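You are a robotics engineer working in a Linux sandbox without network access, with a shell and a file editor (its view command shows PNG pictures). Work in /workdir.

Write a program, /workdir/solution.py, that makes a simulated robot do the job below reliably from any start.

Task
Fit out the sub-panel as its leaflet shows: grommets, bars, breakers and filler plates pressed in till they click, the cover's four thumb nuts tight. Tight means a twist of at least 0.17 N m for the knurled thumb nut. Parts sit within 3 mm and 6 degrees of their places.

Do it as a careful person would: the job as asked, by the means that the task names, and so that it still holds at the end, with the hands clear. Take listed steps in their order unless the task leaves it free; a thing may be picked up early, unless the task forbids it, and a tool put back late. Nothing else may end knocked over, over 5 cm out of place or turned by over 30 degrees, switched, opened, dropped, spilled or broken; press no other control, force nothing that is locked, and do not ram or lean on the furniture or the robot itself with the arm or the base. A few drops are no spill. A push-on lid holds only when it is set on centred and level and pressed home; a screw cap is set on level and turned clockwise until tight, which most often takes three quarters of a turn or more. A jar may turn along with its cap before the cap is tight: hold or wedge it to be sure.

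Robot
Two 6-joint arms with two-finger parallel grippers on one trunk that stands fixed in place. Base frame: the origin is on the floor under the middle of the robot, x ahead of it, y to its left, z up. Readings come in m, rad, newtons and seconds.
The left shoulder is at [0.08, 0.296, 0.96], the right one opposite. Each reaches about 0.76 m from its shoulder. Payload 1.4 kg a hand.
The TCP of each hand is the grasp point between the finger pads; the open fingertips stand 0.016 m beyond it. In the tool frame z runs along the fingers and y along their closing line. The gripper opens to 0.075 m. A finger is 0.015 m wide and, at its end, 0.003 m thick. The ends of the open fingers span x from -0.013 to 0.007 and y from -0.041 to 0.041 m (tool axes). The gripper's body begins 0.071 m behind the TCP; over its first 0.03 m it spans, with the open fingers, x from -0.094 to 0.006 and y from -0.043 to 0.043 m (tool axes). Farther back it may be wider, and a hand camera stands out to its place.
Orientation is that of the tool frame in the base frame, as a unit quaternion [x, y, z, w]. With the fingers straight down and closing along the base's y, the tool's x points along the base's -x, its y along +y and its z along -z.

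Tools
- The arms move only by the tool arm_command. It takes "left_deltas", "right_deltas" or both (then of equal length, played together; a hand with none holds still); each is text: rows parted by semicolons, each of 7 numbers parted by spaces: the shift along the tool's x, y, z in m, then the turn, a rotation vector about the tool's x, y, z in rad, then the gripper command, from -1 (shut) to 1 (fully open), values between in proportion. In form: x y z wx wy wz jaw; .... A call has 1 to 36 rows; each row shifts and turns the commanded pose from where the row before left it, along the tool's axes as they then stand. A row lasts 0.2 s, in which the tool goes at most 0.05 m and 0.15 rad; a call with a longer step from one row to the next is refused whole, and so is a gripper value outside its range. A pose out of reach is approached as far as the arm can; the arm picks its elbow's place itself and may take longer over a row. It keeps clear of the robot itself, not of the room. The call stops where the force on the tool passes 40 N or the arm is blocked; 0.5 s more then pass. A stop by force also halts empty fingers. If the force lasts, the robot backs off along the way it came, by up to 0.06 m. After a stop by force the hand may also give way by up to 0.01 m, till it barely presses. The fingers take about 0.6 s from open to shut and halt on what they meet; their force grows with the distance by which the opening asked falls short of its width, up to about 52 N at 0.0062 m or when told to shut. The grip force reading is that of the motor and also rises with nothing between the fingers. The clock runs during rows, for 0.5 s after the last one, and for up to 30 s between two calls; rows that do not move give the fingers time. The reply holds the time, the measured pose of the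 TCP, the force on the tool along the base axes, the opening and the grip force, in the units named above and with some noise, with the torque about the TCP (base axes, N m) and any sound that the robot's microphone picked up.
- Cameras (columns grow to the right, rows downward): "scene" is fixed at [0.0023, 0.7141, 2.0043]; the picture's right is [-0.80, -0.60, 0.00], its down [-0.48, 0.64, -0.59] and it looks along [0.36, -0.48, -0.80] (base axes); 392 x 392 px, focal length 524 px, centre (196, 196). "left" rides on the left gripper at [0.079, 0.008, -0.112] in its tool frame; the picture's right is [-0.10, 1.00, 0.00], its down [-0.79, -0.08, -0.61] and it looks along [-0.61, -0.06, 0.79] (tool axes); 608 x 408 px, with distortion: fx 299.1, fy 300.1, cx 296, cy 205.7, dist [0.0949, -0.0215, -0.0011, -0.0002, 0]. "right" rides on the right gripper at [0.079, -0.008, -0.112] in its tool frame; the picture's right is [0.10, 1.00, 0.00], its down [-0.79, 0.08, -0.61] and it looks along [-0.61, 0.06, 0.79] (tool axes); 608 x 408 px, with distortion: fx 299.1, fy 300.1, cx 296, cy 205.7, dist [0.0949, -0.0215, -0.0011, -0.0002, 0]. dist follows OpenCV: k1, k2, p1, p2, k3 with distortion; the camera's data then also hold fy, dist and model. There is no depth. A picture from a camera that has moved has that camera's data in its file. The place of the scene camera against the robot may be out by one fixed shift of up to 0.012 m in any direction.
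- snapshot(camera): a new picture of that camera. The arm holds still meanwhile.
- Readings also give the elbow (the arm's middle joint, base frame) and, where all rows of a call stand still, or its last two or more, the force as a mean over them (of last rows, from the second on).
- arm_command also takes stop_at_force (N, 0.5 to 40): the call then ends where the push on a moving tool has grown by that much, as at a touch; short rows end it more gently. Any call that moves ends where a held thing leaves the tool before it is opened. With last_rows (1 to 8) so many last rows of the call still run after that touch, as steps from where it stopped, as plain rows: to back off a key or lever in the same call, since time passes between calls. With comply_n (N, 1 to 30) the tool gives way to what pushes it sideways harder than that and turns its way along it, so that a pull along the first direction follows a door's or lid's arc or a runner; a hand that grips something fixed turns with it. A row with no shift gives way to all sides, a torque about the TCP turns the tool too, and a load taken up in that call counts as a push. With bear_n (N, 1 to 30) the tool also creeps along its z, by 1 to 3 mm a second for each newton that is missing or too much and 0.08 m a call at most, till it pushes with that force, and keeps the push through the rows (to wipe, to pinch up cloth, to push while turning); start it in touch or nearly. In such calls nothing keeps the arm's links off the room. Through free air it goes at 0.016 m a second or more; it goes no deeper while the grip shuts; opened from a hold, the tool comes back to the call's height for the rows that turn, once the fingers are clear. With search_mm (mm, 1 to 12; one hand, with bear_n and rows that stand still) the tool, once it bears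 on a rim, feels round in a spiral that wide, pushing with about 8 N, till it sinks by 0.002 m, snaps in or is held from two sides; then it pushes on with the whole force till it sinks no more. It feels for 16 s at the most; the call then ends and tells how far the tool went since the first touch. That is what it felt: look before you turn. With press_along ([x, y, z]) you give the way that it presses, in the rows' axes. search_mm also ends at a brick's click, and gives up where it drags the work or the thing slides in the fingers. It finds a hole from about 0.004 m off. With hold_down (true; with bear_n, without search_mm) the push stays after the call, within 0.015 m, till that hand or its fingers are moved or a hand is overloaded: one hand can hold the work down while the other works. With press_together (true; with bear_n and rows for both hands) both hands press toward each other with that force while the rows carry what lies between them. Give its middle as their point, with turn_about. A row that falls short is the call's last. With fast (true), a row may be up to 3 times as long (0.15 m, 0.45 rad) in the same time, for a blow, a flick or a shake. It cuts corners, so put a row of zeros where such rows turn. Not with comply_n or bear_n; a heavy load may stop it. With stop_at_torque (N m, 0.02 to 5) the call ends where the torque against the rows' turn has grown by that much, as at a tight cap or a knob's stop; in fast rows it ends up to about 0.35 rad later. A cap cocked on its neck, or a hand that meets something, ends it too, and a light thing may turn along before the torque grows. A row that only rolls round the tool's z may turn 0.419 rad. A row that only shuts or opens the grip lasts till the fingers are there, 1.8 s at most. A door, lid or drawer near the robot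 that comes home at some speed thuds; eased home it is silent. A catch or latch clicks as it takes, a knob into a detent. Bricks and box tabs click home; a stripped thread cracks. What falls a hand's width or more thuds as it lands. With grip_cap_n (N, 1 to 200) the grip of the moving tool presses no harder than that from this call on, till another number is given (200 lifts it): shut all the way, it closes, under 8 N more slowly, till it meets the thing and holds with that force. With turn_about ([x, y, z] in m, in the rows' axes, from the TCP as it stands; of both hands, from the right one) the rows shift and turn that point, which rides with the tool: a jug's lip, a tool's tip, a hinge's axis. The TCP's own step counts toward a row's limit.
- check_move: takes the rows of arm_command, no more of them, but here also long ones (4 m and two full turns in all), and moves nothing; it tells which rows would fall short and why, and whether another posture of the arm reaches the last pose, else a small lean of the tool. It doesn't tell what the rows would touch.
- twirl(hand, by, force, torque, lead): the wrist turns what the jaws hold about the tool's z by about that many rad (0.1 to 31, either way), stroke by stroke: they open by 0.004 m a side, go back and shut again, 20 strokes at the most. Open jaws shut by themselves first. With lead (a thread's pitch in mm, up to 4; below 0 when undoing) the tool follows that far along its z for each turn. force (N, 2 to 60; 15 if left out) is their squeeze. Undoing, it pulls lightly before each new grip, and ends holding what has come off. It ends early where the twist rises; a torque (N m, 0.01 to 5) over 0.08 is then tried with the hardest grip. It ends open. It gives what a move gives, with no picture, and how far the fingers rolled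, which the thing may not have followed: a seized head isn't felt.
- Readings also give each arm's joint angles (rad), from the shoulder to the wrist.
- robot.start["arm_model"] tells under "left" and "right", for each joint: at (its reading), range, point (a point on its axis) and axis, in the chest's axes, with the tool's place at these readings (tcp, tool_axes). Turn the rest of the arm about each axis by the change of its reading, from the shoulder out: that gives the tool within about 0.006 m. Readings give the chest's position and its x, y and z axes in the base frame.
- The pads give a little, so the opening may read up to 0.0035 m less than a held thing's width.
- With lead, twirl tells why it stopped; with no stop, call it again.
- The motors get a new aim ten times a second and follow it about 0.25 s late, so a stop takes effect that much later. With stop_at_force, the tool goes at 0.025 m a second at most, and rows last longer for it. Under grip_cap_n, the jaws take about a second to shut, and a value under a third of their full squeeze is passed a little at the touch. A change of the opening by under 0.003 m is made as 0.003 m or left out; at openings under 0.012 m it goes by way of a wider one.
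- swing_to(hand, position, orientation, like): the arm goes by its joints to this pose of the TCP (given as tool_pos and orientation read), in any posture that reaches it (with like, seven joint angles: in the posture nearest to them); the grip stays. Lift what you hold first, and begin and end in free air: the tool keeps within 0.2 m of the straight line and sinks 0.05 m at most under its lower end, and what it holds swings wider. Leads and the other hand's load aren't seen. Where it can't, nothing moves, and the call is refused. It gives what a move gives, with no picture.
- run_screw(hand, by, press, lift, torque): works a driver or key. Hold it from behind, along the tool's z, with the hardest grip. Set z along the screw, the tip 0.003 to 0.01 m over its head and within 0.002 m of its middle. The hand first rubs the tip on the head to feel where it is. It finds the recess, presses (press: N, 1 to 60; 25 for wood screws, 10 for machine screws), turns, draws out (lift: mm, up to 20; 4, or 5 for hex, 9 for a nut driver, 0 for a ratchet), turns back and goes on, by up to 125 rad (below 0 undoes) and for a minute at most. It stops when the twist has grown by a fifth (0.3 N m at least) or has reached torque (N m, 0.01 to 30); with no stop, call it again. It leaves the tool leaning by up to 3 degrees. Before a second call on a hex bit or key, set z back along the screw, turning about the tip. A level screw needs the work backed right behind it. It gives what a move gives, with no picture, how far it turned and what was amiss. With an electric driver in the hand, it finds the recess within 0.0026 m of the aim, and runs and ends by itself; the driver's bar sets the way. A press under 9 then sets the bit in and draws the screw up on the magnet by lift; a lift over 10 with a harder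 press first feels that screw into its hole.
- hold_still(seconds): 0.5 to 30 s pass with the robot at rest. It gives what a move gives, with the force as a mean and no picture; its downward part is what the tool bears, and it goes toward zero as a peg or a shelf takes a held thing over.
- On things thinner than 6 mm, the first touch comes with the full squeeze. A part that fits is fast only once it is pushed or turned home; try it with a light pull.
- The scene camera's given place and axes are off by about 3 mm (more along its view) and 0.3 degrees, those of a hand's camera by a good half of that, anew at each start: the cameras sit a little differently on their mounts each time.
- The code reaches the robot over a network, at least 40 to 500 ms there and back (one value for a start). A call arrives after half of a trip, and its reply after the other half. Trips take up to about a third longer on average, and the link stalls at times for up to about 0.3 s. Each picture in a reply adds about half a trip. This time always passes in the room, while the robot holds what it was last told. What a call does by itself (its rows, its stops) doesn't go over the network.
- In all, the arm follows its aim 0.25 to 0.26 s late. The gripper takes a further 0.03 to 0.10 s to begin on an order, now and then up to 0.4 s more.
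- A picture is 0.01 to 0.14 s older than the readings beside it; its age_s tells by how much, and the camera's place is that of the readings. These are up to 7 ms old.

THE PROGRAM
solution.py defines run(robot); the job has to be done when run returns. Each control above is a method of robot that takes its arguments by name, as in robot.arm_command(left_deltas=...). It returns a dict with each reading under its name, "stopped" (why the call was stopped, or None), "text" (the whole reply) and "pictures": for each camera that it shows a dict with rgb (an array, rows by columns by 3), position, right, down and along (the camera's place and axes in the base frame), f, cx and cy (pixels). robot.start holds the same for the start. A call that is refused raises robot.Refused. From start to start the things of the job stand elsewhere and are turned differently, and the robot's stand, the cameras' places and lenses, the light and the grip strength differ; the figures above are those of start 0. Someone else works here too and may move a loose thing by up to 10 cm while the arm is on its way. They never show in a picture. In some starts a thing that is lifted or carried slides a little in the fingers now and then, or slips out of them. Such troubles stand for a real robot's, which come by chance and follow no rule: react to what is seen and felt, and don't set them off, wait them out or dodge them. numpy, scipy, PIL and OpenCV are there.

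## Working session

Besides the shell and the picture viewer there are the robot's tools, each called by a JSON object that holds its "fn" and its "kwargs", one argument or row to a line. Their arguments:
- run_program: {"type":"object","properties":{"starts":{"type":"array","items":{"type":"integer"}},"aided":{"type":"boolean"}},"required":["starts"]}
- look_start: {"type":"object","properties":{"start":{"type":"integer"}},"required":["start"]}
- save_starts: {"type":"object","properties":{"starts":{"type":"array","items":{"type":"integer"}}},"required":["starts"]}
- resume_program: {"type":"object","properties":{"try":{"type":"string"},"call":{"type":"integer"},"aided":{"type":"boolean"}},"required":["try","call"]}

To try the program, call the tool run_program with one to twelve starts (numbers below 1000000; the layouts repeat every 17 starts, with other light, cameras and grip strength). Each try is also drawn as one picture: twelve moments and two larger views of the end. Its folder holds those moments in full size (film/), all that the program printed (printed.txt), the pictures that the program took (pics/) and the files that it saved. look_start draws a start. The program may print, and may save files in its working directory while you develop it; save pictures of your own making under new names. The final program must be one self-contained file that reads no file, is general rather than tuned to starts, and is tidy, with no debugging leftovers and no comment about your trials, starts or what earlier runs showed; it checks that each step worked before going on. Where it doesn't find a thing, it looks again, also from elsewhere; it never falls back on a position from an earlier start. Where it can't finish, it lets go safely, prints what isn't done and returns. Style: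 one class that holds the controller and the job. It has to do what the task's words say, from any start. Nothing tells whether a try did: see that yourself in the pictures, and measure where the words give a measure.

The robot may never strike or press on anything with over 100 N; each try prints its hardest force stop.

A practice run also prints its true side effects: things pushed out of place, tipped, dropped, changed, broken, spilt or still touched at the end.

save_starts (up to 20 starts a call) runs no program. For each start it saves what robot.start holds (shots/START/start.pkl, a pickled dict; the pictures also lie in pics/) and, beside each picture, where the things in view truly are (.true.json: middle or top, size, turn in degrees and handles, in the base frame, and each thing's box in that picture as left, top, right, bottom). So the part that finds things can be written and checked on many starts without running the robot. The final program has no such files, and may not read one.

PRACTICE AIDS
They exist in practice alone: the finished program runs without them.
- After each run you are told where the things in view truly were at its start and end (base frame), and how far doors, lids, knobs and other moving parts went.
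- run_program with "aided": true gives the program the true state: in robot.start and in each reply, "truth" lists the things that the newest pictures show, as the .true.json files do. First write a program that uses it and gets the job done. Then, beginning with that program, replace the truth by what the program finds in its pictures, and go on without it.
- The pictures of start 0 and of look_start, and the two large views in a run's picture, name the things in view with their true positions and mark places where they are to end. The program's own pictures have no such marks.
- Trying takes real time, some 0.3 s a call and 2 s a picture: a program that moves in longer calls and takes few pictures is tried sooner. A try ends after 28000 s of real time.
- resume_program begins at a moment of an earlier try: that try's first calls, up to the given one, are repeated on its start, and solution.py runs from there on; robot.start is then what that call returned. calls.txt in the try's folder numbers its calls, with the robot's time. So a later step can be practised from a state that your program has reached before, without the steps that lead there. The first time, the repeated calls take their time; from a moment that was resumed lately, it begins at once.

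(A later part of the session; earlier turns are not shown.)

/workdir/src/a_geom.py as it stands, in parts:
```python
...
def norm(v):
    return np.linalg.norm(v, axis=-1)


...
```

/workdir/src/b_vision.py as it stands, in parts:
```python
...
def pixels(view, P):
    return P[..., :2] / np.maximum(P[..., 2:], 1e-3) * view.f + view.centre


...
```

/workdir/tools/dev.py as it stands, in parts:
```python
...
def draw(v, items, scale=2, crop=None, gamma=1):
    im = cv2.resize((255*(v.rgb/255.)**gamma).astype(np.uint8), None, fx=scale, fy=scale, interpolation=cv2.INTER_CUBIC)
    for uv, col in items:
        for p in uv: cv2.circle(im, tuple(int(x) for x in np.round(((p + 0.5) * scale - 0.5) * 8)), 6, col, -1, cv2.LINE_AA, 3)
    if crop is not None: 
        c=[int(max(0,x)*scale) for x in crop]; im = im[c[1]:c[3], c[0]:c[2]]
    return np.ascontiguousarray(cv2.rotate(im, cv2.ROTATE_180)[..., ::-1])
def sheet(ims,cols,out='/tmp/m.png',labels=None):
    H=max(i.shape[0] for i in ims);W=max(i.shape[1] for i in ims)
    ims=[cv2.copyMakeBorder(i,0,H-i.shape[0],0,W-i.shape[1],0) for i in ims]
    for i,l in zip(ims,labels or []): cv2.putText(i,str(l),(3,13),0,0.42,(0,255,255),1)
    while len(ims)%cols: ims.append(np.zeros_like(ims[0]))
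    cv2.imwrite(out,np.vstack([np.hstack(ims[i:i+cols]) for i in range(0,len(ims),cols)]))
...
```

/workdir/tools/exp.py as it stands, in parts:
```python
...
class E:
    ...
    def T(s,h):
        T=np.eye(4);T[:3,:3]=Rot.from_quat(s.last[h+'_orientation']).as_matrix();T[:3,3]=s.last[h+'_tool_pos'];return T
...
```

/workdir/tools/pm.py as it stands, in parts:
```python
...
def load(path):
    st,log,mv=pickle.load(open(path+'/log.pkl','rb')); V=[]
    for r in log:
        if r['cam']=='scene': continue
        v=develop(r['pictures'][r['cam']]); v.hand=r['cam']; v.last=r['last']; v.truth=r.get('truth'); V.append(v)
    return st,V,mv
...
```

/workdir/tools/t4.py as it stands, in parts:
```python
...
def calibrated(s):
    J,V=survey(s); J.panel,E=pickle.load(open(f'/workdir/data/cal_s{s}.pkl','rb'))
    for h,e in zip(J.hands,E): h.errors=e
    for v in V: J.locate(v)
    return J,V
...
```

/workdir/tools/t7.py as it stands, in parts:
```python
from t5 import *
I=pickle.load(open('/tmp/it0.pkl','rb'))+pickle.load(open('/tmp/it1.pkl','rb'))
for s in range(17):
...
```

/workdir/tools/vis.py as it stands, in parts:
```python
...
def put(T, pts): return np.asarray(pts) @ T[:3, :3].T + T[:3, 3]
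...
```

```bash
cd /workdir && cat src/c_models.py src/d_parts.py src/e_job.py
```

```text
# ---------------------------------------------------------------- the things of the job

TABLE_Z = 0.74
PANEL_HEIGHT = 14
PITCH, SLOT_Y, SLOT_Z = 26.3, 15.4, 10.6
HOLES = [(-75.2, 81.2), (0, 81.2), (75.2, 81.2)]
SEAT_X, SEAT_Y = 65.2, -64.1
STUDS = [(-147.4, -87.4), (147.4, 87.4), (147.4, -87.4), (-147.4, 87.4)]
RIM = 62.2


def panel_shape():
    """x runs to the right, y to the back, z up from the panel's floor."""
    solids = [box('steel', 330.6, 210.6, (-2.5, 0), step=8), box('board', 361, 236.6, (-PANEL_HEIGHT, -2.5), step=8),
              box('black', 272, (-21.5, 52.3), (0, SLOT_Z), step=5)]
    for s, paint in ((-1, 'white'), (1, 'green')):
        solids += [box('steel', (s * 162.4, s * 165.3), 210.6, (0, RIM), step=6),
                   box('steel', 330.6, (s * 102.4, s * 105.3), (0, RIM), step=6),
                   box('black', 272, (SLOT_Y + s * 32.5, SLOT_Y + s * 36.9), (SLOT_Z, 18), step=5),
                   box(paint, (s * SEAT_X - 49.7, s * SEAT_X + 49.7), (SEAT_Y - 12.7, SEAT_Y + 12.7), (0, 8), step=4)]
    for x, y in STUDS:
        solids += [box('steel', np.sign(x) * np.array([132, 165.3]), np.sign(y) * np.array([72, 105.3]), (RIM - 1, RIM)),
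                   rod('metal', (x, y), 4.9, (RIM, RIM + 18.2))]
    solids += [rod('hole', at, 20.5, (0, 0.1), sides=24) for at in HOLES]
    for k in range(-5, 6):
        x = k * PITCH
        solids.append(box('black', (x - 2.2, x + 2.2), (-21.5, 52.3), (SLOT_Z, 17.5), edges=abs(k) == 5, step=5))
        if k < 5:
            solids.append(box('copper', (x + 6.65, x + 19.65), (24.4, 47.7), (SLOT_Z, SLOT_Z + 0.1), step=3.5))
    return shape(solids)


def finger_solids(side):
    """One finger in the tool's frame, with its pad on y = 0; rows are x, z and its inner and outer y."""
    pieces = [[(-5.7, 15, 0, 2.2), (6.6, 15, 0, 2.2), (7.9, -14, 0, 6.6), (-27, -14, 0, 6.6)],
              [(7.9, -14, 0, 6.6), (-27, -14, 0, 6.6), (8, -55, 2.9, 23.5), (-50, -55, 0, 23.5), (-46, -35, 0, 14)],
              [(8.5, -55, 2, 24), (-98, -46, 0, 24), (-60, -42, 0, 21), (9, -68, 2, 24), (-98, -68, 0, 24)]]
    return [solid('hand', [(x, side * y, z) for x, z, *ys in rows for y in ys], step=2, edges=i < 2)
            for i, rows in enumerate(pieces)]


PANEL = panel_shape()
FINGERS = {side: shape(finger_solids(side)) for side in (-1, 1)}
PALM = shape([box('hand', (-94, 9), 92, (-101, -57), edges=False), rod('hand', (-44, 0), 58, (-165, -101), edges=False)])
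TABLE = shape([box('wood', 2000, 2000, (-20, 0), edges=False)])
PANEL_DOTS = speckles(PANEL, 1600)
PANEL_DOTS = PANEL_DOTS[(PANEL_DOTS[:, 5] > 0.5) | (PANEL_DOTS[:, 4] < -0.5)]


DIM = dict(  #dbg
 breaker=dict(w=25, l=74, fw=20, fl=66, fh=8, bh=53, nw=24, nl=46, nh=66, tw=17, tl=10, ty=0, th=75, tc=1.5, lw=20, l0=8, l1=21, sy=-30, sd=9, cw=10, c0=32, c1=42, extra=26.3),  #dbg
 bar=dict(l=90, w=16, h=9, c=1, bl=84, bw=11, bh=21, hz=15, hd=4.5, hp=10.2),  #dbg
 grommet=dict(d=27, h=21, f=11, s=19.5, s0=17, c=2, hole=12),  #dbg
 nut=dict(d=24, h=15, f=4, s=14, hole=6),  #dbg
 filler=dict(w=25, l=54, p0=6, p1=8.5, fw=22, fl=45, hw=8, hl=28, h=19),  #dbg
 cover=dict(w=330, d=210, t=2, wx=134, w0=-9, w1=40, yl=150, y0=65, y1=81, ll=200, l0=-91, l1=-55, hl=70, h0=-36, h1=-24, h=22, hx=147.4, hy=87.4, hd=9))  #dbg


def breaker_shape(paint, poles, g=None):
    g = NS(**(g or DIM['breaker']))
    more = g.extra * (poles - 1)
    toggle = [(x * (g.tw + more - 2 * c) / 2, g.ty + y * (g.tl - 2 * c) / 2, z) for x, y in grid((-1, 1), (-1, 1))
              for z, c in ((g.nh, 0), (g.th - g.tc, 0), (g.th, g.tc))]
    solids = [box('black', g.fw + more, g.fl, (0, g.fh)), box('black', g.w + more, g.l, (g.fh, g.bh)),
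              box('black', g.nw + more, g.nl, (g.bh, g.nh)), solid(paint, toggle, step=2),
              box(paint, g.lw + more, (g.l0, g.l1), (g.nh, g.nh + 0.1), step=2)]
    for x in (np.arange(poles) - (poles - 1) / 2) * g.extra:
        solids += [rod('brass', (x, g.sy), g.sd, (g.bh, g.bh + 0.3), sides=12),
                   box('metal', (x - g.cw / 2, x + g.cw / 2), (-g.l / 2 - 0.2, -g.l / 2), (g.c0, g.c1))]
    return shape(solids)


def bar_shape(paint, g=None):
    g = NS(**(g or DIM['bar']))
    solids = [box(paint, g.l, g.w, (0, g.h), step=2), box('metal', g.bl, g.bw, (g.h, g.bh), step=2)]
    return shape(solids + [rod('black', (k * g.hp, g.hz), g.hd, (-g.bw / 2 - 0.1, g.bw / 2 + 0.1), Y, 8)
                           for k in np.arange(8) - 3.5])


def grommet_shape(g=None):
    g = NS(**(g or DIM['grommet']))
    return shape([rod('white', (0, 0), g.s, (0, g.f), sides=24), rod('white', (0, 0), g.d, (g.f, g.h), sides=32),
                  rod('black', (0, 0), g.hole, (g.h, g.h + 0.1))])


def nut_shape(g=None):
    g = NS(**(g or DIM['nut']))
    return shape([rod('metal', (0, 0), g.s, (0, g.f)), rod('metal', (0, 0), g.d, (g.f, g.h), sides=32),
                  rod('black', (0, 0), g.hole, (g.h, g.h + 0.1))])


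def filler_shape(g=None):
    g = NS(**(g or DIM['filler']))
    return shape([box('black', g.fw, g.fl, (0, g.p0), step=2), box('black', g.w, g.l, (g.p0, g.p1), step=2),
                  box('black', g.hw, g.hl, (g.p1, g.h), step=2)])


def cover_shape(g=None):
    g = NS(**(g or DIM['cover']))
    top = (g.t, g.t + 0.1)
    solids = [box('steel', g.w, (-g.d / 2, g.w0), (0, g.t), step=5), box('steel', g.w, (g.w1, g.d / 2), (0, g.t), step=5),
              box('steel', (-g.w / 2, -g.wx), (g.w0, g.w1), (0, g.t), step=5),
              box('steel', (g.wx, g.w / 2), (g.w0, g.w1), (0, g.t), step=5),
              box('black', g.hl, (g.h0, g.h1), (g.t, g.h)), box('yellow', g.yl, (g.y0, g.y1), top, step=4),
              box('white', g.ll, (g.l0, g.l1), top, step=4)]
    return shape(solids + [rod('hole', at, g.hd, top, sides=12) for at in grid((-g.hx, g.hx), (-g.hy, g.hy))])


def kind(name, model, count, turns, rests):
    """turns: how many yaws look alike (0: all); rests: the turns that bring it from upright to each way it can lie."""
    corners = np.vstack([s.pts for s in model.solids])
    middle = (model.low + model.high) / 2
    poses = [frame(turn=turn) @ frame(-middle) for turn in rests]
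    poses = [lifted(T, -put(T, corners)[:, Z].min()) for T in poses]
    return NS(name=name, model=model, count=count, turns=turns, rests=poses, middle=middle, dots=speckles(model, 120),
              radius=norm((corners - middle)[:, :2]).max())


UPRIGHT, QUARTER = (0, 0, 0), np.pi / 2
ON_SIDES = [UPRIGHT, (0, QUARTER, 0), (0, -QUARTER, 0)]
KINDS = {k.name: k for k in (
    kind('cover', cover_shape(), 1, 1, [UPRIGHT]),
    kind('30 A breaker', breaker_shape('green', 2), 1, 1, ON_SIDES),
    kind('20 A breaker', breaker_shape('red', 1), 3, 1, ON_SIDES),
    kind('15 A breaker', breaker_shape('blue', 1), 3, 1, ON_SIDES),
    kind('neutral bar', bar_shape('white'), 1, 2, [UPRIGHT, (QUARTER, 0, 0)]),
    kind('ground bar', bar_shape('green'), 1, 2, [UPRIGHT, (QUARTER, 0, 0)]),
    kind('filler plate', filler_shape(), 2, 2, [UPRIGHT]),
    kind('grommet', grommet_shape(), 3, 0, [UPRIGHT]),
    kind('thumb nut', nut_shape(), 4, 0, [UPRIGHT]))}


# ---------------------------------------------------------------- the controller and the job

# An arm's reading errors: its base (shift, turn), its joints' zeros, its camera's mount (shift, turn).
ERROR_MEAN = np.r_[0, 0, 0, 0, -0.019, 0, np.zeros(12)]
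ERROR_SPREAD = np.r_[[0.002] * 3, 0.006, 0.008, 0.003, 0.015, 0.012, 0.015, 0.05, 0.04, 0.04, [0.002] * 3, [0.004] * 3]
BACKLASH = 0.0022


class Job:
    def __init__(self, robot):
        self.robot, self.reading = robot, robot.start
        self.hands = [self.new_hand(name, side) for name, side in (('left', 1), ('right', -1))]
        self.panel, self.sightings, self.parts = None, [], []

    # ------------------------------------------------------------ readings and calibration

    def new_hand(self, name, side):
        arm = arm_geometry(self.reading['arm_model'][name], np.array([0, 0, 0.96]))
        hand = NS(name=name, side=side, arm=arm, errors=ERROR_MEAN.copy(), play=0.0, q=None, jaw=1.0, held=None,
                  mount_fits=[])
        self.read(hand)
        hand.aim = hand.q.copy()
        hand.mount = inv(forward(arm, hand.q)) @ develop(self.reading['pictures'][name]).read
        return hand

    def read(self, hand):
        """The joints' readings are coarse: sharpen them with the reading of the tool's pose."""
        r, arm = {key[len(hand.name) + 1:]: v for key, v in self.reading.items() if key.startswith(hand.name)}, hand.arm
        q = (np.array(r['joint angles'])[JOINTS] - arm.zero) * arm.sign
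        back = inv(forward(arm, q))
        weight = 1 / np.repeat([1.2e-4, 1e-3], 3)
        J = twist(back @ forward(arm, q + 1e-4 * np.eye(6))).T * 1e4 * weight[:, None]
        miss = twist(back @ frame(r['tool_pos'], Rotation.from_quat(r['orientation']).as_rotvec())) * weight
        q += np.linalg.solve(J.T @ J + np.eye(6) / 4e-4 ** 2, J.T @ miss)
        if hand.q is not None:
            hand.play = np.clip(hand.play + hand.q[0] - q[0], -BACKLASH, BACKLASH)
        hand.q, hand.width, hand.force, hand.moment = q, r['width'], np.array(r['force']), np.array(r['moment'])

    @staticmethod
    def base_of(hand, errors):
        return hand.arm.shifts[0] @ untwist(errors[:6]) @ inv(hand.arm.shifts[0])

    def tool(self, hand, q=None, play=None, errors=None):
        """Where the tool truly is at these readings."""
        q, errors = hand.q if q is None else q, hand.errors if errors is None else errors
        play = np.multiply.outer(hand.play if play is None else play, np.eye(6)[0])
        return self.base_of(hand, errors) @ forward(hand.arm, q + errors[6:12] + sag(hand.arm, q) + play)

    def joints(self, hand, T):
        """The readings at which the tool truly is at T."""
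        q = inverse(hand.arm, inv(self.base_of(hand, hand.errors)) @ T)
        return q - hand.errors[6:12] - sag(hand.arm, q)

    def camera_mount(self, hand, errors=None):
        return hand.mount @ untwist((hand.errors if errors is None else errors)[12:])

    def fingers(self, width):
        gap = (width if width > 0.001 else -0.0015) / 2
        return [(FINGERS[side], frame((0, side * gap, 0))) for side in (-1, 1)] + [(PALM, np.eye(4))]

    def view_of(self, hand, picture):
        view = develop(picture)
        view.hand, view.play, view.width = hand, hand.play, hand.width
        view.q = inverse(hand.arm, view.read @ inv(hand.mount))
        back = inv(self.camera_mount(hand))
        hit = cast([(model, back @ T) for model, T in self.fingers(hand.width)], rays_at(view, coarse_pixels(view)))
        blocked = (hit.thing >= 0).reshape(-1, len(range(0, view.size[0], COARSE))).astype(np.uint8)
        view.whole = view.valid
        view.valid = view.whole & (cv2.dilate(cv2.resize(blocked, view.size), np.ones((9, 9))) == 0)
        return self.locate(view)

    def locate(self, view):
        view.pose = self.tool(view.hand, view.q, view.play) @ self.camera_mount(view.hand)
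        return view

    def sight_panel(self, view, found):
        """Keep a fit of the panel for the calibration; a little is allowed for what the arm's model lacks."""
        loose = np.linalg.inv(found.info + stiffness(1, 1)) + np.linalg.inv(stiffness(4e-4, 0.0015))
        self.sightings.append(NS(hand=view.hand, q=view.q, play=view.play, back=inv(found.T),
                                 root=np.linalg.cholesky(np.linalg.inv(loose)).T))

    def calibrate(self):
        """Fit the panel's place and both arms' reading errors to all sightings of the panel."""
        stacks = [[np.array([getattr(s, key) for s in self.sightings if s.hand is hand])
                   for key in ('q', 'play', 'back', 'root')] for hand in self.hands]

        def place(x):
            return frame((x[0], x[1], TABLE_Z + PANEL_HEIGHT / 1000), (0, 0, x[2]))

        def misses(x):
            errors = x[3:].reshape(2, -1)
            out = [((errors - ERROR_MEAN) / ERROR_SPREAD).ravel()]
            for hand, e, (q, play, back, root) in zip(self.hands, errors, stacks):
                out += [m.root @ twist(m.back @ inv(self.camera_mount(hand, e))) for m in hand.mount_fits]
                if len(q):
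                    seen = inv(self.tool(hand, q, play, e) @ self.camera_mount(hand, e)) @ place(x)
                    out.append(np.einsum('nij,nj->ni', root, twist(back @ seen)).ravel())
            return np.concatenate(out)

        start = np.r_[twist(self.panel)[[0, 1, 5]], self.hands[0].errors, self.hands[1].errors]
        x = settle_fit(misses, start, len(start) - 3)
        self.panel = place(x)
        self.hands[0].errors, self.hands[1].errors = x[3:].reshape(2, -1)
        self.misses = misses(x)  #dbg

    def fit_mount(self, view):
        """The open fingers in a picture tell how the camera sits on the hand."""
        hand = view.hand
        pair = shape([solid('hand', put(T, s.pts) * 1000, step=2)
                      for model, T in self.fingers(view.width)[:2] for s in model.solids[:2]])
        lower = NS(**{**vars(view), 'valid': view.whole & (np.arange(view.size[1]) < view.centre[1] + 90)[:, None]})
        found = fit(lower, pair, inv(hand.mount), prior=stiffness(0.02, 0.004), reaches=(5, 3, 2))
        if found and found.score > 0.4:
            loose = np.linalg.inv(found.info + stiffness(0.02, 0.004)) + np.linalg.inv(stiffness(4e-4, 0.002))
            hand.mount_fits.append(NS(back=inv(found.T), root=np.linalg.cholesky(np.linalg.inv(loose)).T))

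    # ------------------------------------------------------------ finding the panel

    def spot_panel(self, view):
        """Search one view for the panel, by its colours and then by its edges."""
        view.suits = rate_paints(view)
        explain(view, [(TABLE, frame((0, 0, TABLE_Z)))])
        trials = grid(np.arange(0.25, 0.76, 0.025), np.arange(-0.4, 0.41, 0.025), np.radians(np.arange(-150, -29, 12)))
        poses = flat_poses(trials, TABLE_Z + PANEL_HEIGHT / 1000)
        gain, area = gains(view, PANEL_DOTS, poses)
        if area[gain.argmax()] < 15000:
            return None
        T = inv(view.pose) @ poses[gain.argmax()]
        for span, count, blur in (((0.045, 0.045, 0.21), (17, 17, 11), 2.5), ((0.008, 0.008, 0.04), (7, 7, 7), 1.5)):
            poses = T @ flat_poses(grid(*[np.linspace(-1, 1, n) for n in count]) * span, 0)
            T = poses[edge_gains(view, outline(view, PANEL, T), poses, blur).argmax()]
        view.coarse, view.best = T, (gain.max(), area[gain.argmax()])  #dbg
        found = fit(view, PANEL, T, reaches=(10, 8, 6, 4, 3, 2, 1.5))
        return found if found and found.score > 0.45 and found.count > 400 else None
```

```bash
cd /workdir && cat tools/dev.py tools/t1.py tools/t4.py tools/t5.py tools/ba.py tools/exp.py tools/arm.py; cat tools/crop.py tools/mont.py; ls runs runs/004_start0/pics | head -100
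```

```text
import pickle, glob, sys, time
for _f in sorted(glob.glob('/workdir/src/[a-y]_*.py')): exec(compile(open(_f).read(),_f,'exec'))
def draw(v, items, scale=2, crop=None, gamma=1):
    im = cv2.resize((255*(v.rgb/255.)**gamma).astype(np.uint8), None, fx=scale, fy=scale, interpolation=cv2.INTER_CUBIC)
    for uv, col in items:
        for p in uv: cv2.circle(im, tuple(int(x) for x in np.round(((p + 0.5) * scale - 0.5) * 8)), 6, col, -1, cv2.LINE_AA, 3)
    if crop is not None: 
        c=[int(max(0,x)*scale) for x in crop]; im = im[c[1]:c[3], c[0]:c[2]]
    return np.ascontiguousarray(cv2.rotate(im, cv2.ROTATE_180)[..., ::-1])
def sheet(ims,cols,out='/tmp/m.png',labels=None):
    H=max(i.shape[0] for i in ims);W=max(i.shape[1] for i in ims)
    ims=[cv2.copyMakeBorder(i,0,H-i.shape[0],0,W-i.shape[1],0) for i in ims]
    for i,l in zip(ims,labels or []): cv2.putText(i,str(l),(3,13),0,0.42,(0,255,255),1)
    while len(ims)%cols: ims.append(np.zeros_like(ims[0]))
    cv2.imwrite(out,np.vstack([np.hstack(ims[i:i+cols]) for i in range(0,len(ims),cols)]))
def tcp(last,h): return frame(last[h+'_tool_pos'],Rotation.from_quat(last[h+'_orientation']).as_rotvec())
from dev import *
def survey(s):
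    st,log,mv=pickle.load(open(f'/workdir/data/s{s}/log.pkl','rb')); J=Job(NS(start=st)); V=[]
    for h in J.hands:
        v=J.view_of(h,st['pictures'][h.name]); J.fit_mount(v)
    for r in log:
        if r['cam']=='scene': continue
        J.reading=r['last']; h=J.hands[r['cam']=='right']; J.read(h); v=J.view_of(h,r['pictures'][h.name]); v.truth=r['truth']; V.append(v)
    return J,V
if __name__=='__main__':
  print(len(PANEL_DOTS))
  for s in range(int(sys.argv[1]),17,2):
    t=time.time(); J,V=survey(s); out=''
    for v in V:
        f=J.spot_panel(v)
        out+=' %d'%(f.score*100) if f else ' -'
        if f:
            if J.panel is None: J.panel=v.pose@f.T
            J.sight_panel(v,f); v.f_=f
    if J.panel is None: print(s,'none'); continue
    J.calibrate(); out+=' ||'; J.sightings=[]
    for v in V:
        J.locate(v); f=fit(v,PANEL,inv(v.pose)@J.panel); ok=f and f.score>0.45 and f.count>250; out+=' %d'%(f.score*100) if f and f.count>250 else ' -'
        if ok: J.sight_panel(v,f)
    J.calibrate(); pickle.dump((J.panel,[h.errors for h in J.hands]),open(f'/workdir/data/cal_s{s}.pkl','wb'))
    print(s,'| %.1fs'%(time.time()-t),twist(J.panel)[[0,1,5]].round(3),'rms',J.misses.std().round(2),[len(h.mount_fits) for h in J.hands])
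    if 0: print('     ',(h.errors[:3]*1000).round(1),np.degrees(h.errors[3:12]).round(1),(h.errors[12:15]*1000).round(1))
    print('    ',*[np.degrees(h.errors[[3,4,7,8,9,10,11]]).round(1) for h in J.hands])
from t1 import *
def calibrated(s):
    J,V=survey(s); J.panel,E=pickle.load(open(f'/workdir/data/cal_s{s}.pkl','rb'))
    for h,e in zip(J.hands,E): h.errors=e
    for v in V: J.locate(v)
    return J,V
def truths(V):
    out={}
    for v in V:
        for t in v.truth: out[t['name'],tuple(t['centre'])]=t
    return list(out.values())
def top(v,T,w,h,z,k=2.5):
    g=grid(np.arange(h*k)/-k+h/2,np.arange(w*k)/k-w/2)[:,::-1]/1000
    uv=pixels(v,put(inv(v.pose)@T,np.c_[g,np.full(len(g),z/1000)]))
    return sample(v.rgb,uv).reshape(int(h*k),int(w*k),3)[...,::-1].copy()
if __name__=='__main__':
    ims=[]
    for s in(1,10,6,11):
        J,V=calibrated(s); c=[t for t in truths(V) if 'cover' in t['name']][0]; T=frame([*c['centre'][:2],0.74],[0,0,np.radians(c['yaw'])])
        for v in sorted(V,key=lambda v:norm(pixels(v,put(inv(v.pose),T[:3,3]))-(300,90)))[:1]:
            im=top(v,T,360,240,2,2)
            for x in range(-150,151,50): cv2.line(im,(360+2*x,0),(360+2*x,8),(0,0,255))
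            for y in range(-100,101,20): cv2.line(im,(0,240-2*y),(720,240-2*y),(0,0,255)) if y==0 else cv2.line(im,(355,240-2*y),(365,240-2*y),(0,0,255))
            ims.append(im)
    sheet(ims,2)
from t4 import *
NAMES={'panel cover':'cover','cable grommet':'grommet','thirty amp breaker':'30 A breaker','twenty amp breaker':'20 A breaker','fifteen amp breaker':'15 A breaker','knurled thumb nut':'thumb nut'}
def tkind(t): return KINDS[NAMES.get(t['name'],t['name'])]
if __name__=='__main__':
  items=[]
  for s in range(int(sys.argv[1]),17,2):
    J,V=calibrated(s); TR=truths(V)
    for v in V: v.suits=rate_paints(v); explain(v,[(TABLE,frame((0,0,TABLE_Z))),(PANEL,J.panel)])
    for t in TR:
        k=tkind(t); rests=[0] if t['tilt']<20 else range(1,len(k.rests))
        for i,v in enumerate(V):
            c=put(inv(v.pose),np.array(t['centre'])); uv=pixels(v,c)
            if c[2]<0.05 or norm(c)>(0.5 if k.name=='cover' else 0.4) or (uv<20).any() or (uv>v.size-20).any() or not v.valid[int(uv[1]),int(uv[0])]: continue
            yaws=np.radians(t['yaw']+np.array([0] if t['tilt']<20 else [0,90,180,270]))
            g=flat_poses(grid(t['centre'][0]+np.arange(-.018,.0181,.003),t['centre'][1]+np.arange(-.018,.0181,.003),yaws),TABLE_Z)
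            P=np.concatenate([g@k.rests[r] for r in rests]); G,A=gains(v,k.dots,P); b=G.argmax()
            others=[(PANEL,inv(v.pose)@J.panel),(TABLE,inv(v.pose)@frame((0,0,TABLE_Z-0.004)))]
            T=inv(v.pose)@P[b]
            f=fit(v,k.model,T,others,stiffness(0.006,(0.03,0.03,0.03)),reaches=(5,3,2,1.5))
            if f: items.append(NS(s=s,i=i,kind=k.name,T=f.T,score=f.score,count=f.count,gain=G[b],area=A[b],truth=t,world=v.pose@f.T,hand=v.hand.name,cam=v.pose,rest=rests[b//len(g)]))
  pickle.dump(items,open(f'/tmp/it{sys.argv[1]}.pkl','wb'))
from pm import *
MASS=[(1,[0,0,0.13],1.2),(2,[-0.04,0,0.12],0.9),(3,[0,0,0.04],0.4),(4,[0,0,0.02],0.4),(5,[0,0,0.07],0.6)]
def torque(arm,q):
    T,F=forward(arm,q,True); tau=np.zeros(q.shape)
    for j in range(6):
        ax=F[j][...,:3,AXES[j]]; o=F[j][...,:3,3]
        for l,c,m in MASS:
            if l>=j:
                p=F[l][...,:3,:3]@np.array(c)+F[l][...,:3,3]
                tau[...,j]+=(np.cross(p-o,[0,0,-9.81*m])*ax).sum(-1)
    return tau
def vec(E): return np.r_[E[:3,3],rotvec(E)]
def dims_jac(fn,P,keys):
    sh=fn(P); key=lambda s: np.c_[s.marks[:,:3]*1000,(s.marks[:,6:9]+s.marks[:,9:])*300,s.owner*1000.]
    dP=[]
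    for k in keys:
        s2=fn({**P,k:P[k]+0.05}); j=cKDTree(key(s2)).query(key(sh))[1]; d=s2.marks[j,:3]-sh.marks[:,:3]; t=sh.marks[:,3:6]; d-=t*(d*t).sum(1)[:,None]; d[np.linalg.norm(d,axis=1)>2e-4]=0; dP.append(d/0.05)
    return sh,np.array(dP)
if __name__=='__main__':
    P,C=pickle.load(open('../data/cal1.pkl','rb')); P={k:v*0.978 for k,v in P.items()}
    items=[];G={}
    for s in(15,6):
        st,V,_=load(f'../runs/007_start{s}'); static_mask(V)
        for h in('left','right'):
            arm=arm_geometry(st,h); vs=[v for v in V if v.hand==h]
            q=np.array([(np.array(v.last[h+'_joint angles'])[[0,1,3,4,5,6]]-arm.zero)*arm.sign for v in vs]); M=inv(forward(arm,q))@np.array([v.read for v in vs])
            M0=np.eye(4); M0[:3,3]=M[:,:3,3].mean(0); M0[:3,:3]=Rot.from_matrix(M[:,:3,:3]).mean().as_matrix()
            for v in vs:
                c=[x for x in C if x['s']==s and np.allclose(x['read'],v.read) and x['score']>0.45]
                if c:
                    T=c[0]['T'].copy(); T[:3,3]*=0.978; q=inverse(arm,v.read@inv(M0))
                    items.append(NS(v=v,T=T,s=s,h=h,arm=arm,M=M0,q=q,tau=torque(arm,q)))
    pickle.dump((P,items),open('/tmp/items.pkl','wb'))
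import pickle
class E:
    def __init__(s, robot):
        s.r=robot; s.last=robot.start; s.log=[]; s.moves=[]; s.out=open('log.txt','w')
        s.arm={h:arm_geometry(robot.start,h) for h in('left','right')}
        s.c={h:forward(s.arm[h],s.q(h)) for h in('left','right')}
        s.jaw={'left':1,'right':1}
    def p(s,*a): print(*a,file=s.out,flush=True)
    def q(s,h): return (np.array(s.last[h+'_joint angles'])[[0,1,3,4,5,6]]-s.arm[h].zero)*s.arm[h].sign
    def T(s,h):
        T=np.eye(4);T[:3,:3]=Rot.from_quat(s.last[h+'_orientation']).as_matrix();T[:3,3]=s.last[h+'_tool_pos'];return T
    def play(s,h,Ts,jaw=None,**k):
        if jaw is not None: s.jaw[h]=jaw
        for i in range(0,len(Ts),36):
            rows=[]
            for T in Ts[i:i+36]:
                D=inv(s.c[h])@T; rows.append([*D[:3,3],*rotvec(D),s.jaw[h]]); s.c[h]=T
            r=s.last=s.r.arm_command(**{h+'_deltas':';'.join(' '.join('%.6f'%v for v in r) for r in rows)},**k)
            s.moves.append((h,s.c[h],{k:v for k,v in r.items() if k not in('pictures',)}))
            if r['stopped']: s.p('stopped',r['stopped']); s.c[h]=s.T(h); break
        return r
    def joint(s,h,q,jaw=None,step=0.035,**k):
        A=s.arm[h];q0=inverse(A,s.c[h])
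        for n in range(1,200):
            Ts=forward(A,q0+(q-q0)*np.linspace(0,1,n+1)[:,None]);D=inv(Ts[:-1])@Ts[1:]
            if np.linalg.norm(D[:,:3,3],axis=1).max()<step and max(np.linalg.norm(rotvec(d)) for d in D)<0.13: break
        return s.play(h,Ts[1:],jaw,**k)
    def line(s,h,T,jaw=None,step=0.03,**k):
        T0=s.c[h];rv=rotvec(inv(T0)@T);n=int(max(1,np.ceil(np.linalg.norm(T[:3,3]-T0[:3,3])/step),np.ceil(np.linalg.norm(rv)/0.12)))
        Ts=[]
        for t in np.arange(1,n+1)/n:
            X=T0@frame(turn=rv*t);X[:3,3]=T0[:3,3]*(1-t)+T[:3,3]*t;Ts.append(X)
        return s.play(h,Ts,jaw,**k)
    def snap(s,c):
        r=dict(s.r.snapshot(camera=c)); r['cam']=c; r['last']={k:v for k,v in s.last.items() if k not in('pictures','truth')}; s.log.append(r); return r
    def save(s): pickle.dump((s.r.start,s.log,s.moves),open('log.pkl','wb'))
DOWN=np.diag([-1.,1,-1,1])
def tool(p,az,tilt,roll=0): return frame(p)@about(2,np.radians(az))@about(1,-np.radians(tilt))@DOWN@about(2,np.radians(roll))
def polar(h,az,r,z,tilt,roll=0):
    sg=1 if h=='left' else -1; a=np.radians(az)*sg
    return tool([0.06+r*np.cos(a),0.3*sg+r*np.sin(a),z],az*sg,tilt,roll)
def about(axis, angle):
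    angle = np.asarray(angle, float)
    T = np.zeros(angle.shape + (4, 4))
    i, j = (axis + 1) % 3, (axis + 2) % 3
    T[..., axis, axis] = T[..., 3, 3] = 1
    T[..., i, i] = T[..., j, j] = np.cos(angle)
    T[..., j, i] = np.sin(angle)
    T[..., i, j] = -T[..., j, i]
    return T
AXES = (2, 1, 1, 1, 0, 2)
def arm_geometry(start, hand):
    m = start['arm_model'][hand]
    used = [0, 1, 3, 4, 5, 6]
    at, axis, point = (np.array(m[k])[used] for k in ('at', 'axis', 'point'))
    side = np.sign(axis[0, 2])
    sign, zero = np.array([side, 1, 1, 1, side, side]), np.array([0, 0, 0, 0, np.pi / 2, 0])
    q = (at - zero) * sign
    point = np.vstack([point, m['tcp']]) + [0, 0, 0.96]
    point[4] = point[5] + axis[5] * ((point[4] - point[5]) @ axis[5])
    point[5] = point[4]
    links, T = [], np.eye(4)
    for i in range(7):
        links.append(put(inv(T), point[i]))
        T = T @ frame(links[-1]) @ (about(AXES[i], q[i]) if i < 6 else np.eye(4))
    return NS(links=np.array(links), limits=np.sort((np.array(m['range'])[used] - zero[:, None]) * sign[:, None], 1), sign=sign, zero=zero)
def forward(arm, q, frames=False):
    T, out = np.eye(4), []
    for i in range(6):
        T = T @ frame(arm.links[i]) @ about(AXES[i], q[..., i])
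        out.append(T)
    T = T @ frame(arm.links[6])
    return (T, out) if frames else T
def inverse(arm, T):
    L = arm.links
    R = T[..., :3, :3]
    w = T[..., :3, 3] - R @ L[6] - L[0]
    q0 = np.arctan2(w[..., 1], w[..., 0])
    M = about(2, -q0)[..., :3, :3] @ R
    pitch = np.arctan2(M[..., 0, 2], M[..., 2, 2]) % (2 * np.pi)
    q4 = -np.arcsin(M[..., 1, 2].clip(-1, 1))
    q5 = np.arctan2(M[..., 1, 0], M[..., 1, 1])
    r = np.hypot(w[..., 0], w[..., 1]) - L[1, 0] - L[4, 2] * np.sin(pitch)
    h = w[..., 2] - L[1, 2] - L[4, 2] * np.cos(pitch)
    a, b, bend = L[2, 2], np.hypot(L[3, 0], L[3, 2]), np.arctan2(-L[3, 0], L[3, 2])
    c = (r * r + h * h - a * a - b * b) / (2 * a * b)
    e = np.arccos(c.clip(-1, 1))
    q1 = np.arctan2(r, h) - np.arctan2(b * np.sin(e), a + b * np.cos(e))
    q2 = e + bend
    return np.stack([q0, q1, q2, pitch - q1 - q2, q4, q5], -1)
def slack(arm, q):
    return np.minimum(np.minimum(q - arm.limits[:, 0], arm.limits[:, 1] - q).min(-1), q[..., 2] - 0.5)
import sys, cv2, numpy as np
# crop.py out cols scale  file:x0,y0,x1,y1 ... (coordinates in the 180deg-rotated picture)
out=sys.argv[1]; cols=int(sys.argv[2]); sc=float(sys.argv[3]); ims=[]
for a in sys.argv[4:]:
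    f,b=a.split(':'); x0,y0,x1,y1=map(int,b.split(','))
    im=cv2.rotate(cv2.imread(f),cv2.ROTATE_180)[y0:y1,x0:x1]
    im=(255*(im/255.)**0.7).astype(np.uint8)
    ims.append(cv2.resize(im,None,fx=sc,fy=sc,interpolation=cv2.INTER_CUBIC))
H=max(i.shape[0] for i in ims);W=max(i.shape[1] for i in ims)
ims=[cv2.copyMakeBorder(i,0,H-i.shape[0],0,W-i.shape[1],0) for i in ims]
while len(ims)%cols: ims.append(np.zeros_like(ims[0]))
cv2.imwrite(out,np.vstack([np.hstack(ims[i:i+cols]) for i in range(0,len(ims),cols)]))
import sys, cv2, numpy as np
out=sys.argv[1]; cols=int(sys.argv[2]); sc=float(sys.argv[3]); rot=int(sys.argv[4]); fs=sys.argv[5:]
ims=[]
for f in fs:
    im=cv2.imread(f)
    if rot: im=cv2.rotate(im,cv2.ROTATE_180)
    im=cv2.resize(im,None,fx=sc,fy=sc,interpolation=cv2.INTER_CUBIC if sc>1 else cv2.INTER_AREA)
    cv2.putText(im,'/'.join(f.split('/')[-3::2])[:-4],(3,14),0,0.45,(0,255,255),1)
    ims.append(im)
H=max(i.shape[0] for i in ims);W=max(i.shape[1] for i in ims)
ims=[cv2.copyMakeBorder(i,0,H-i.shape[0],0,W-i.shape[1],0) for i in ims]
while len(ims)%cols: ims.append(np.zeros_like(ims[0]))
cv2.imwrite(out,np.vstack([np.hstack(ims[i:i+cols]) for i in range(0,len(ims),cols)]))
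runs:
002_start1
003_start0
004_start0
005_start0
005_start1
005_start2
005_start3
005_start4
005_start5
005_start6
005_start7
005_start8
006_start10
006_start11
006_start12
006_start13
006_start14
006_start15
006_start16
006_start9
007_start15
007_start6
008_start0
009_start0
010_start0
011_start0

runs/004_start0/pics:
000_left.json
000_left.png
000_right.json
000_right.png
000_scene.json
000_scene.png
005_right.json
005_right.png
007_right.json
007_right.png
009_right.json
009_right.png
012_right.json
012_right.png
014_right.json
014_right.png
016_right.json
016_right.png
019_right.json
019_right.png
021_right.json
021_right.png
023_right.json
023_right.png
027_right.json
027_right.png
029_right.json
029_right.png
032_right.json
032_right.png
034_right.json
034_right.png
036_right.json
036_right.png
040_right.json
040_right.png
042_left.json
042_left.png
045_left.json
045_left.png
047_left.json
047_left.png
050_left.json
050_left.png
052_left.json
052_left.png
```

View /workdir/start0/pics/000_scene.png

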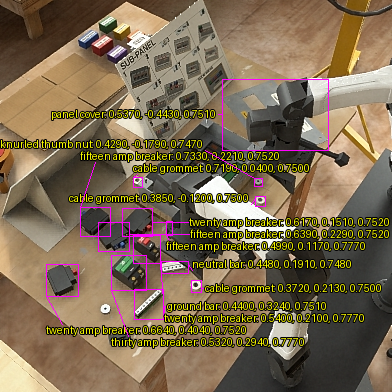

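```bash
cd /workdir && python3 tools/mont.py /tmp/m.png 3 1 1 runs/004_start0/pics/0{42,45,47,50,52}_left.png runs/004_start0/pics/036_right.png; cat runs/004_start0/pics/042_left.json; ls runs/004_start0; head -c 1500 runs/004_start0/calls.txt
```

```text
{"position": [0.4005, 0.2585, 1.0171], "right": [0.0966, 0.9952, 0.0171], "down": [0.6475, -0.0759, 0.7583], "along": [0.756, -0.0623, -0.6517], "f": 299.1, "cx": 296.0, "cy": 205.7, "fy": 300.1, "dist": [0.0949, -0.0215, -0.0011, -0.0002, 0], "model": "radial", "age_s": 0.091}calls.txt
film
film.png
log.pkl
pics
printed.txt
solution.py
1 1.5 s arm_command
2 4.3 s arm_command
3 6.5 s arm_command
4 6.7 s snapshot
5 8.4 s arm_command
6 8.7 s snapshot
7 10.1 s arm_command
8 10.4 s snapshot
9 12.3 s arm_command
10 12.6 s snapshot
11 14.3 s arm_command
12 14.6 s snapshot
13 16.3 s arm_command
14 16.6 s snapshot
15 18.3 s arm_command
16 18.6 s snapshot
17 20.3 s arm_command
18 20.6 s snapshot
19 22.5 s arm_command
20 22.8 s snapshot
21 26.2 s arm_command
22 27.8 s arm_command
23 28.1 s snapshot
24 29.6 s arm_command
25 29.9 s snapshot
26 31.4 s arm_command
27 31.7 s snapshot
28 33.6 s arm_command
29 33.9 s snapshot
30 35.6 s arm_command
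31 35.9 s snapshot
32 38.0 s arm_command
33 40.2 s arm_command
34 40.5 s snapshot
35 43.0 s arm_command
36 43.3 s snapshot
37 44.8 s arm_command
38 45.1 s snapshot
39 46.8 s arm_command
40 47.1 s snapshot
41 48.8 s arm_command
42 49.1 s snapshot
43 51.6 s arm_command
44 51.9 s snapshot
```

View /tmp/m.png

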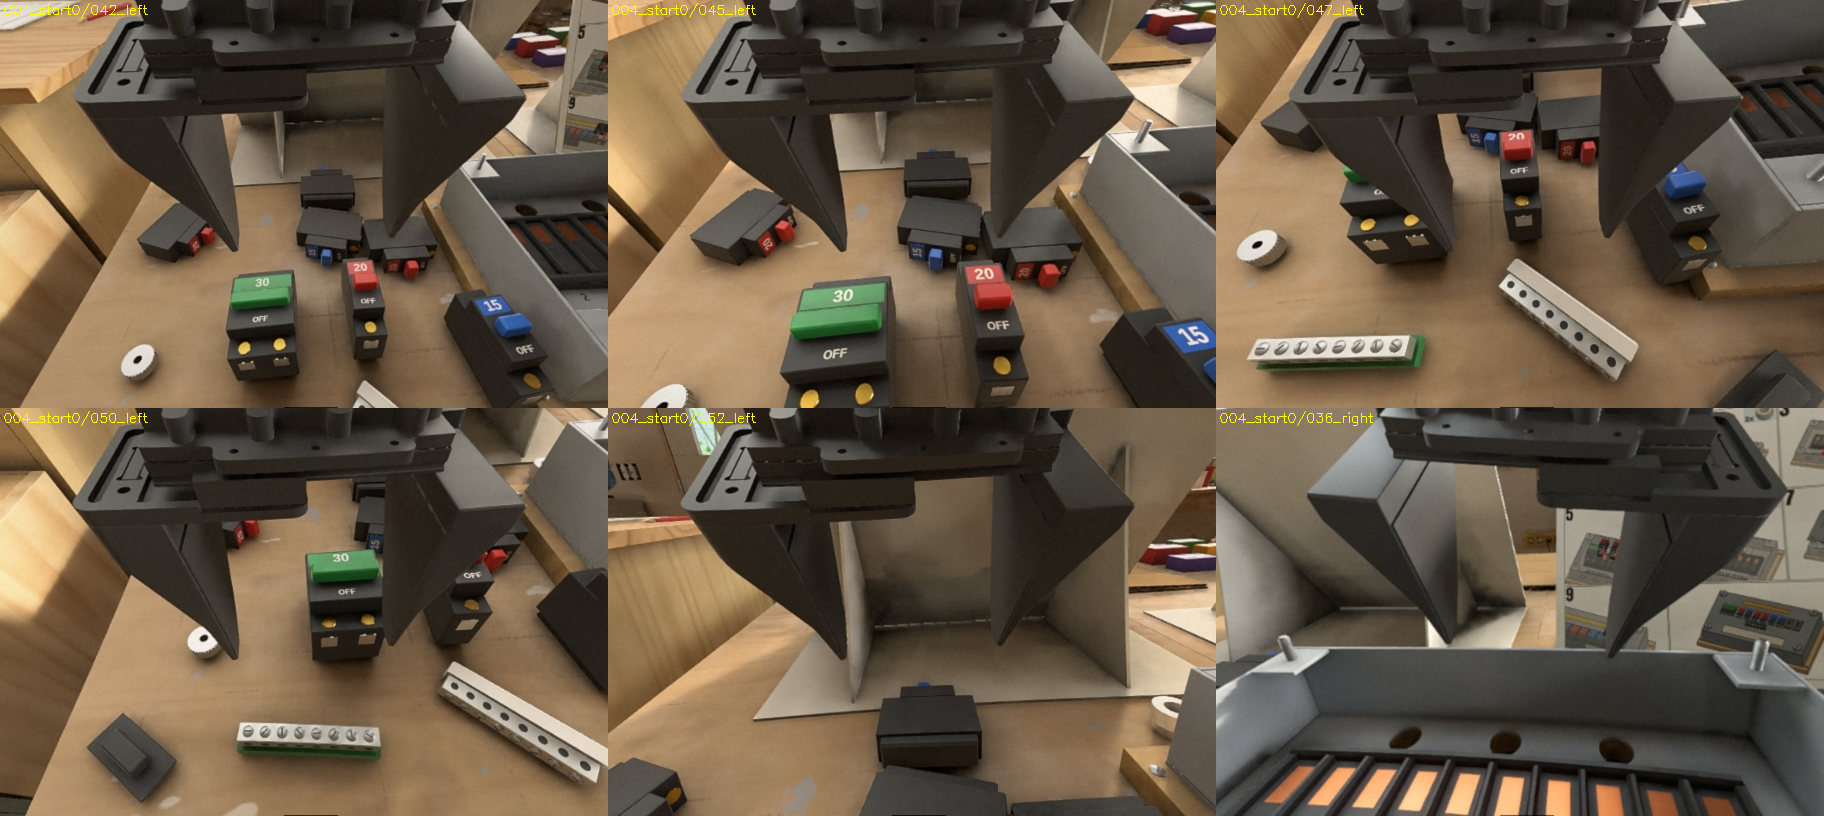

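```bash
cd /workdir && export OMP_NUM_THREADS=1 OPENBLAS_NUM_THREADS=1 && cat > tools/t8.py <<'E'
from t5 import *
items=pickle.load(open('/tmp/it0.pkl','rb'))+pickle.load(open('/tmp/it1.pkl','rb'))
want=sys.argv[1].split(','); n=int(sys.argv[2]); ims=[];lab=[]; C={}
for w in want:
    its=sorted([i for i in items if w in i.kind and i.s not in (7,)],key=lambda i:norm(i.T[:3,3])-0.1*i.score)
    seen=set();c=0
    for it in its:
        key=(it.s,tuple(it.truth['centre']))
        if key in seen: continue
        seen.add(key)
        if it.s not in C: C[it.s]=calibrated(it.s)
        v=C[it.s][1][it.i]; k=KINDS[it.kind]; uv=pixels(v,put(it.T,k.middle)); r=k.radius*1.5*v.f/it.T[2,3]
        sc=150/r
        ims.append(draw(v,[],sc,(uv[0]-r,uv[1]-r,uv[0]+r,uv[1]+r),0.75)); lab.append(f'{it.s} {it.i} {it.score:.2f}'); c+=1
        if c==n: break
sheet(ims,6,labels=lab)
E
ls /tmp/it0.pkl && cd tools && python3 t8.py grommet,nut,filler,bar 6; python3 - <<'E'
import json,glob,collections
S=collections.defaultdict(set)
for f in glob.glob('/workdir/shots/*/pics/*.true.json')+glob.glob('/workdir/shots/*/*.true.json'):
    d=json.load(open(f))
    for t in (d if isinstance(d,list) else d.get('things',[])):
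        if t.get('tilt',0)<3: S[t['name']].add((tuple(t['size']),t['centre'][2]))
for k,v in S.items(): print(k,sorted(v)[:6])
E
```

```text
/tmp/it0.pkl
panel cover [((0.33, 0.21, 0.022), 0.751)]
cable grommet [((0.027, 0.027, 0.021), 0.75)]
twenty amp breaker [((0.025, 0.074, 0.075), 0.777)]
knurled thumb nut [((0.024, 0.024, 0.015), 0.747)]
neutral bar [((0.09, 0.016, 0.023), 0.751)]
fifteen amp breaker [((0.025, 0.074, 0.075), 0.777)]
ground bar [((0.09, 0.016, 0.023), 0.751)]
thirty amp breaker [((0.051, 0.074, 0.075), 0.777)]
filler plate [((0.025, 0.054, 0.019), 0.749)]
```

View /tmp/m.png

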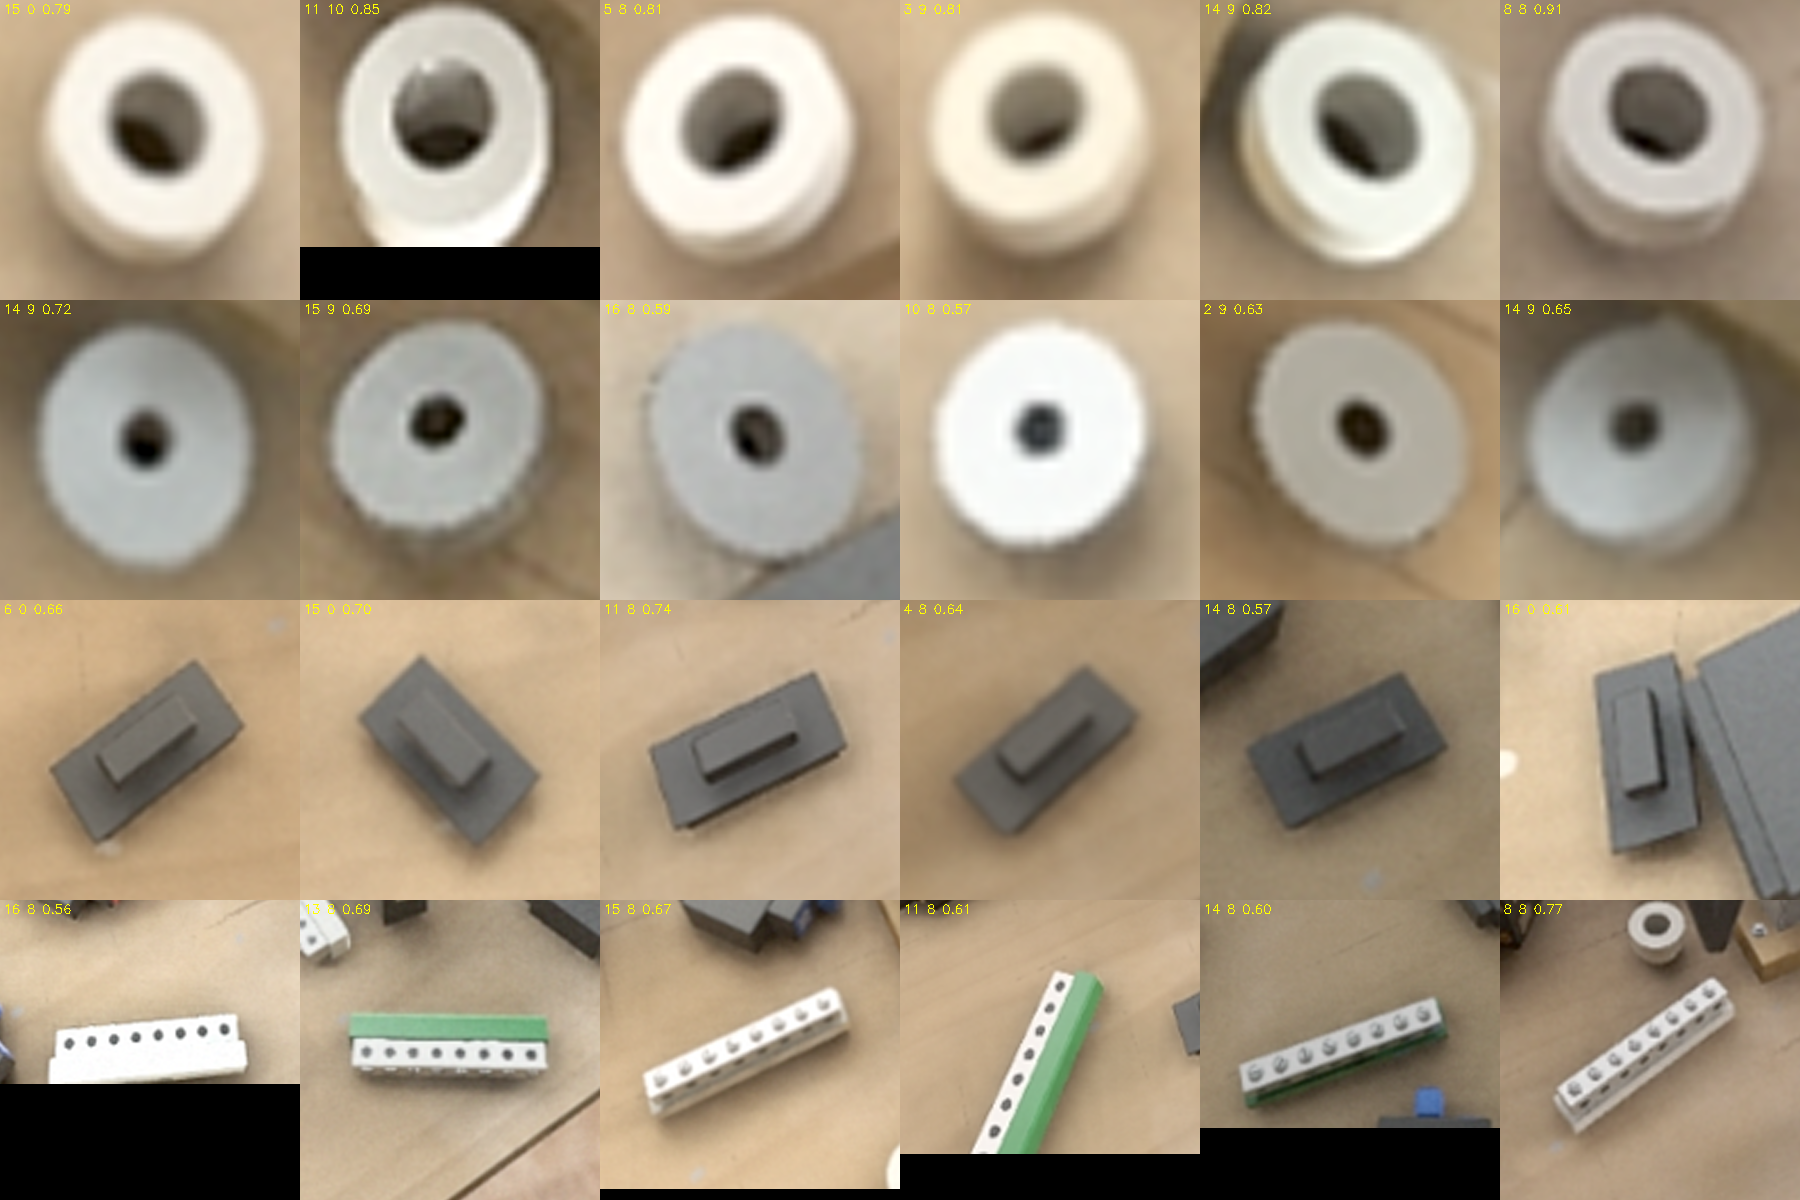

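```bash
cd /workdir && export OMP_NUM_THREADS=1 OPENBLAS_NUM_THREADS=1 && python3 - <<'E'
import json,glob,collections
S=collections.defaultdict(collections.Counter)
seen=set()
for f in glob.glob('/workdir/shots/*/pics/*.true.json'):
    d=json.load(open(f))
    for t in (d if isinstance(d,list) else d.get('things',[])):
        k=(t['name'],tuple(t['centre']))
        if k in seen: continue
        seen.add(k)
        S[t['name']][(round(t.get('tilt',0)),t['centre'][2],t.get('foot_top_z').__repr__())]+=1
for k,v in S.items(): print(k,dict(v))
E
cd tools && python3 t8.py '30 A,20 A,15 A' 6
```

```text
panel cover {(0, 0.751, '[0.74, 0.762]'): 17}
cable grommet {(0, 0.75, '[0.74, 0.761]'): 50}
neutral bar {(90, 0.748, '[0.74, 0.756]'): 13, (0, 0.751, '[0.74, 0.763]'): 3, (93, 0.748, '[0.739, 0.757]'): 1}
ground bar {(90, 0.748, '[0.74, 0.756]'): 14, (0, 0.751, '[0.74, 0.763]'): 3}
twenty amp breaker {(0, 0.777, '[0.74, 0.815]'): 17, (90, 0.752, '[0.74, 0.765]'): 33, (90, 0.753, '[0.74, 0.765]'): 1}
fifteen amp breaker {(90, 0.752, '[0.74, 0.765]'): 40, (0, 0.777, '[0.74, 0.815]'): 11}
thirty amp breaker {(90, 0.766, '[0.74, 0.791]'): 15, (0, 0.777, '[0.74, 0.815]'): 2}
knurled thumb nut {(0, 0.747, '[0.74, 0.755]'): 50}
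filler plate {(0, 0.749, '[0.74, 0.759]'): 2}
```

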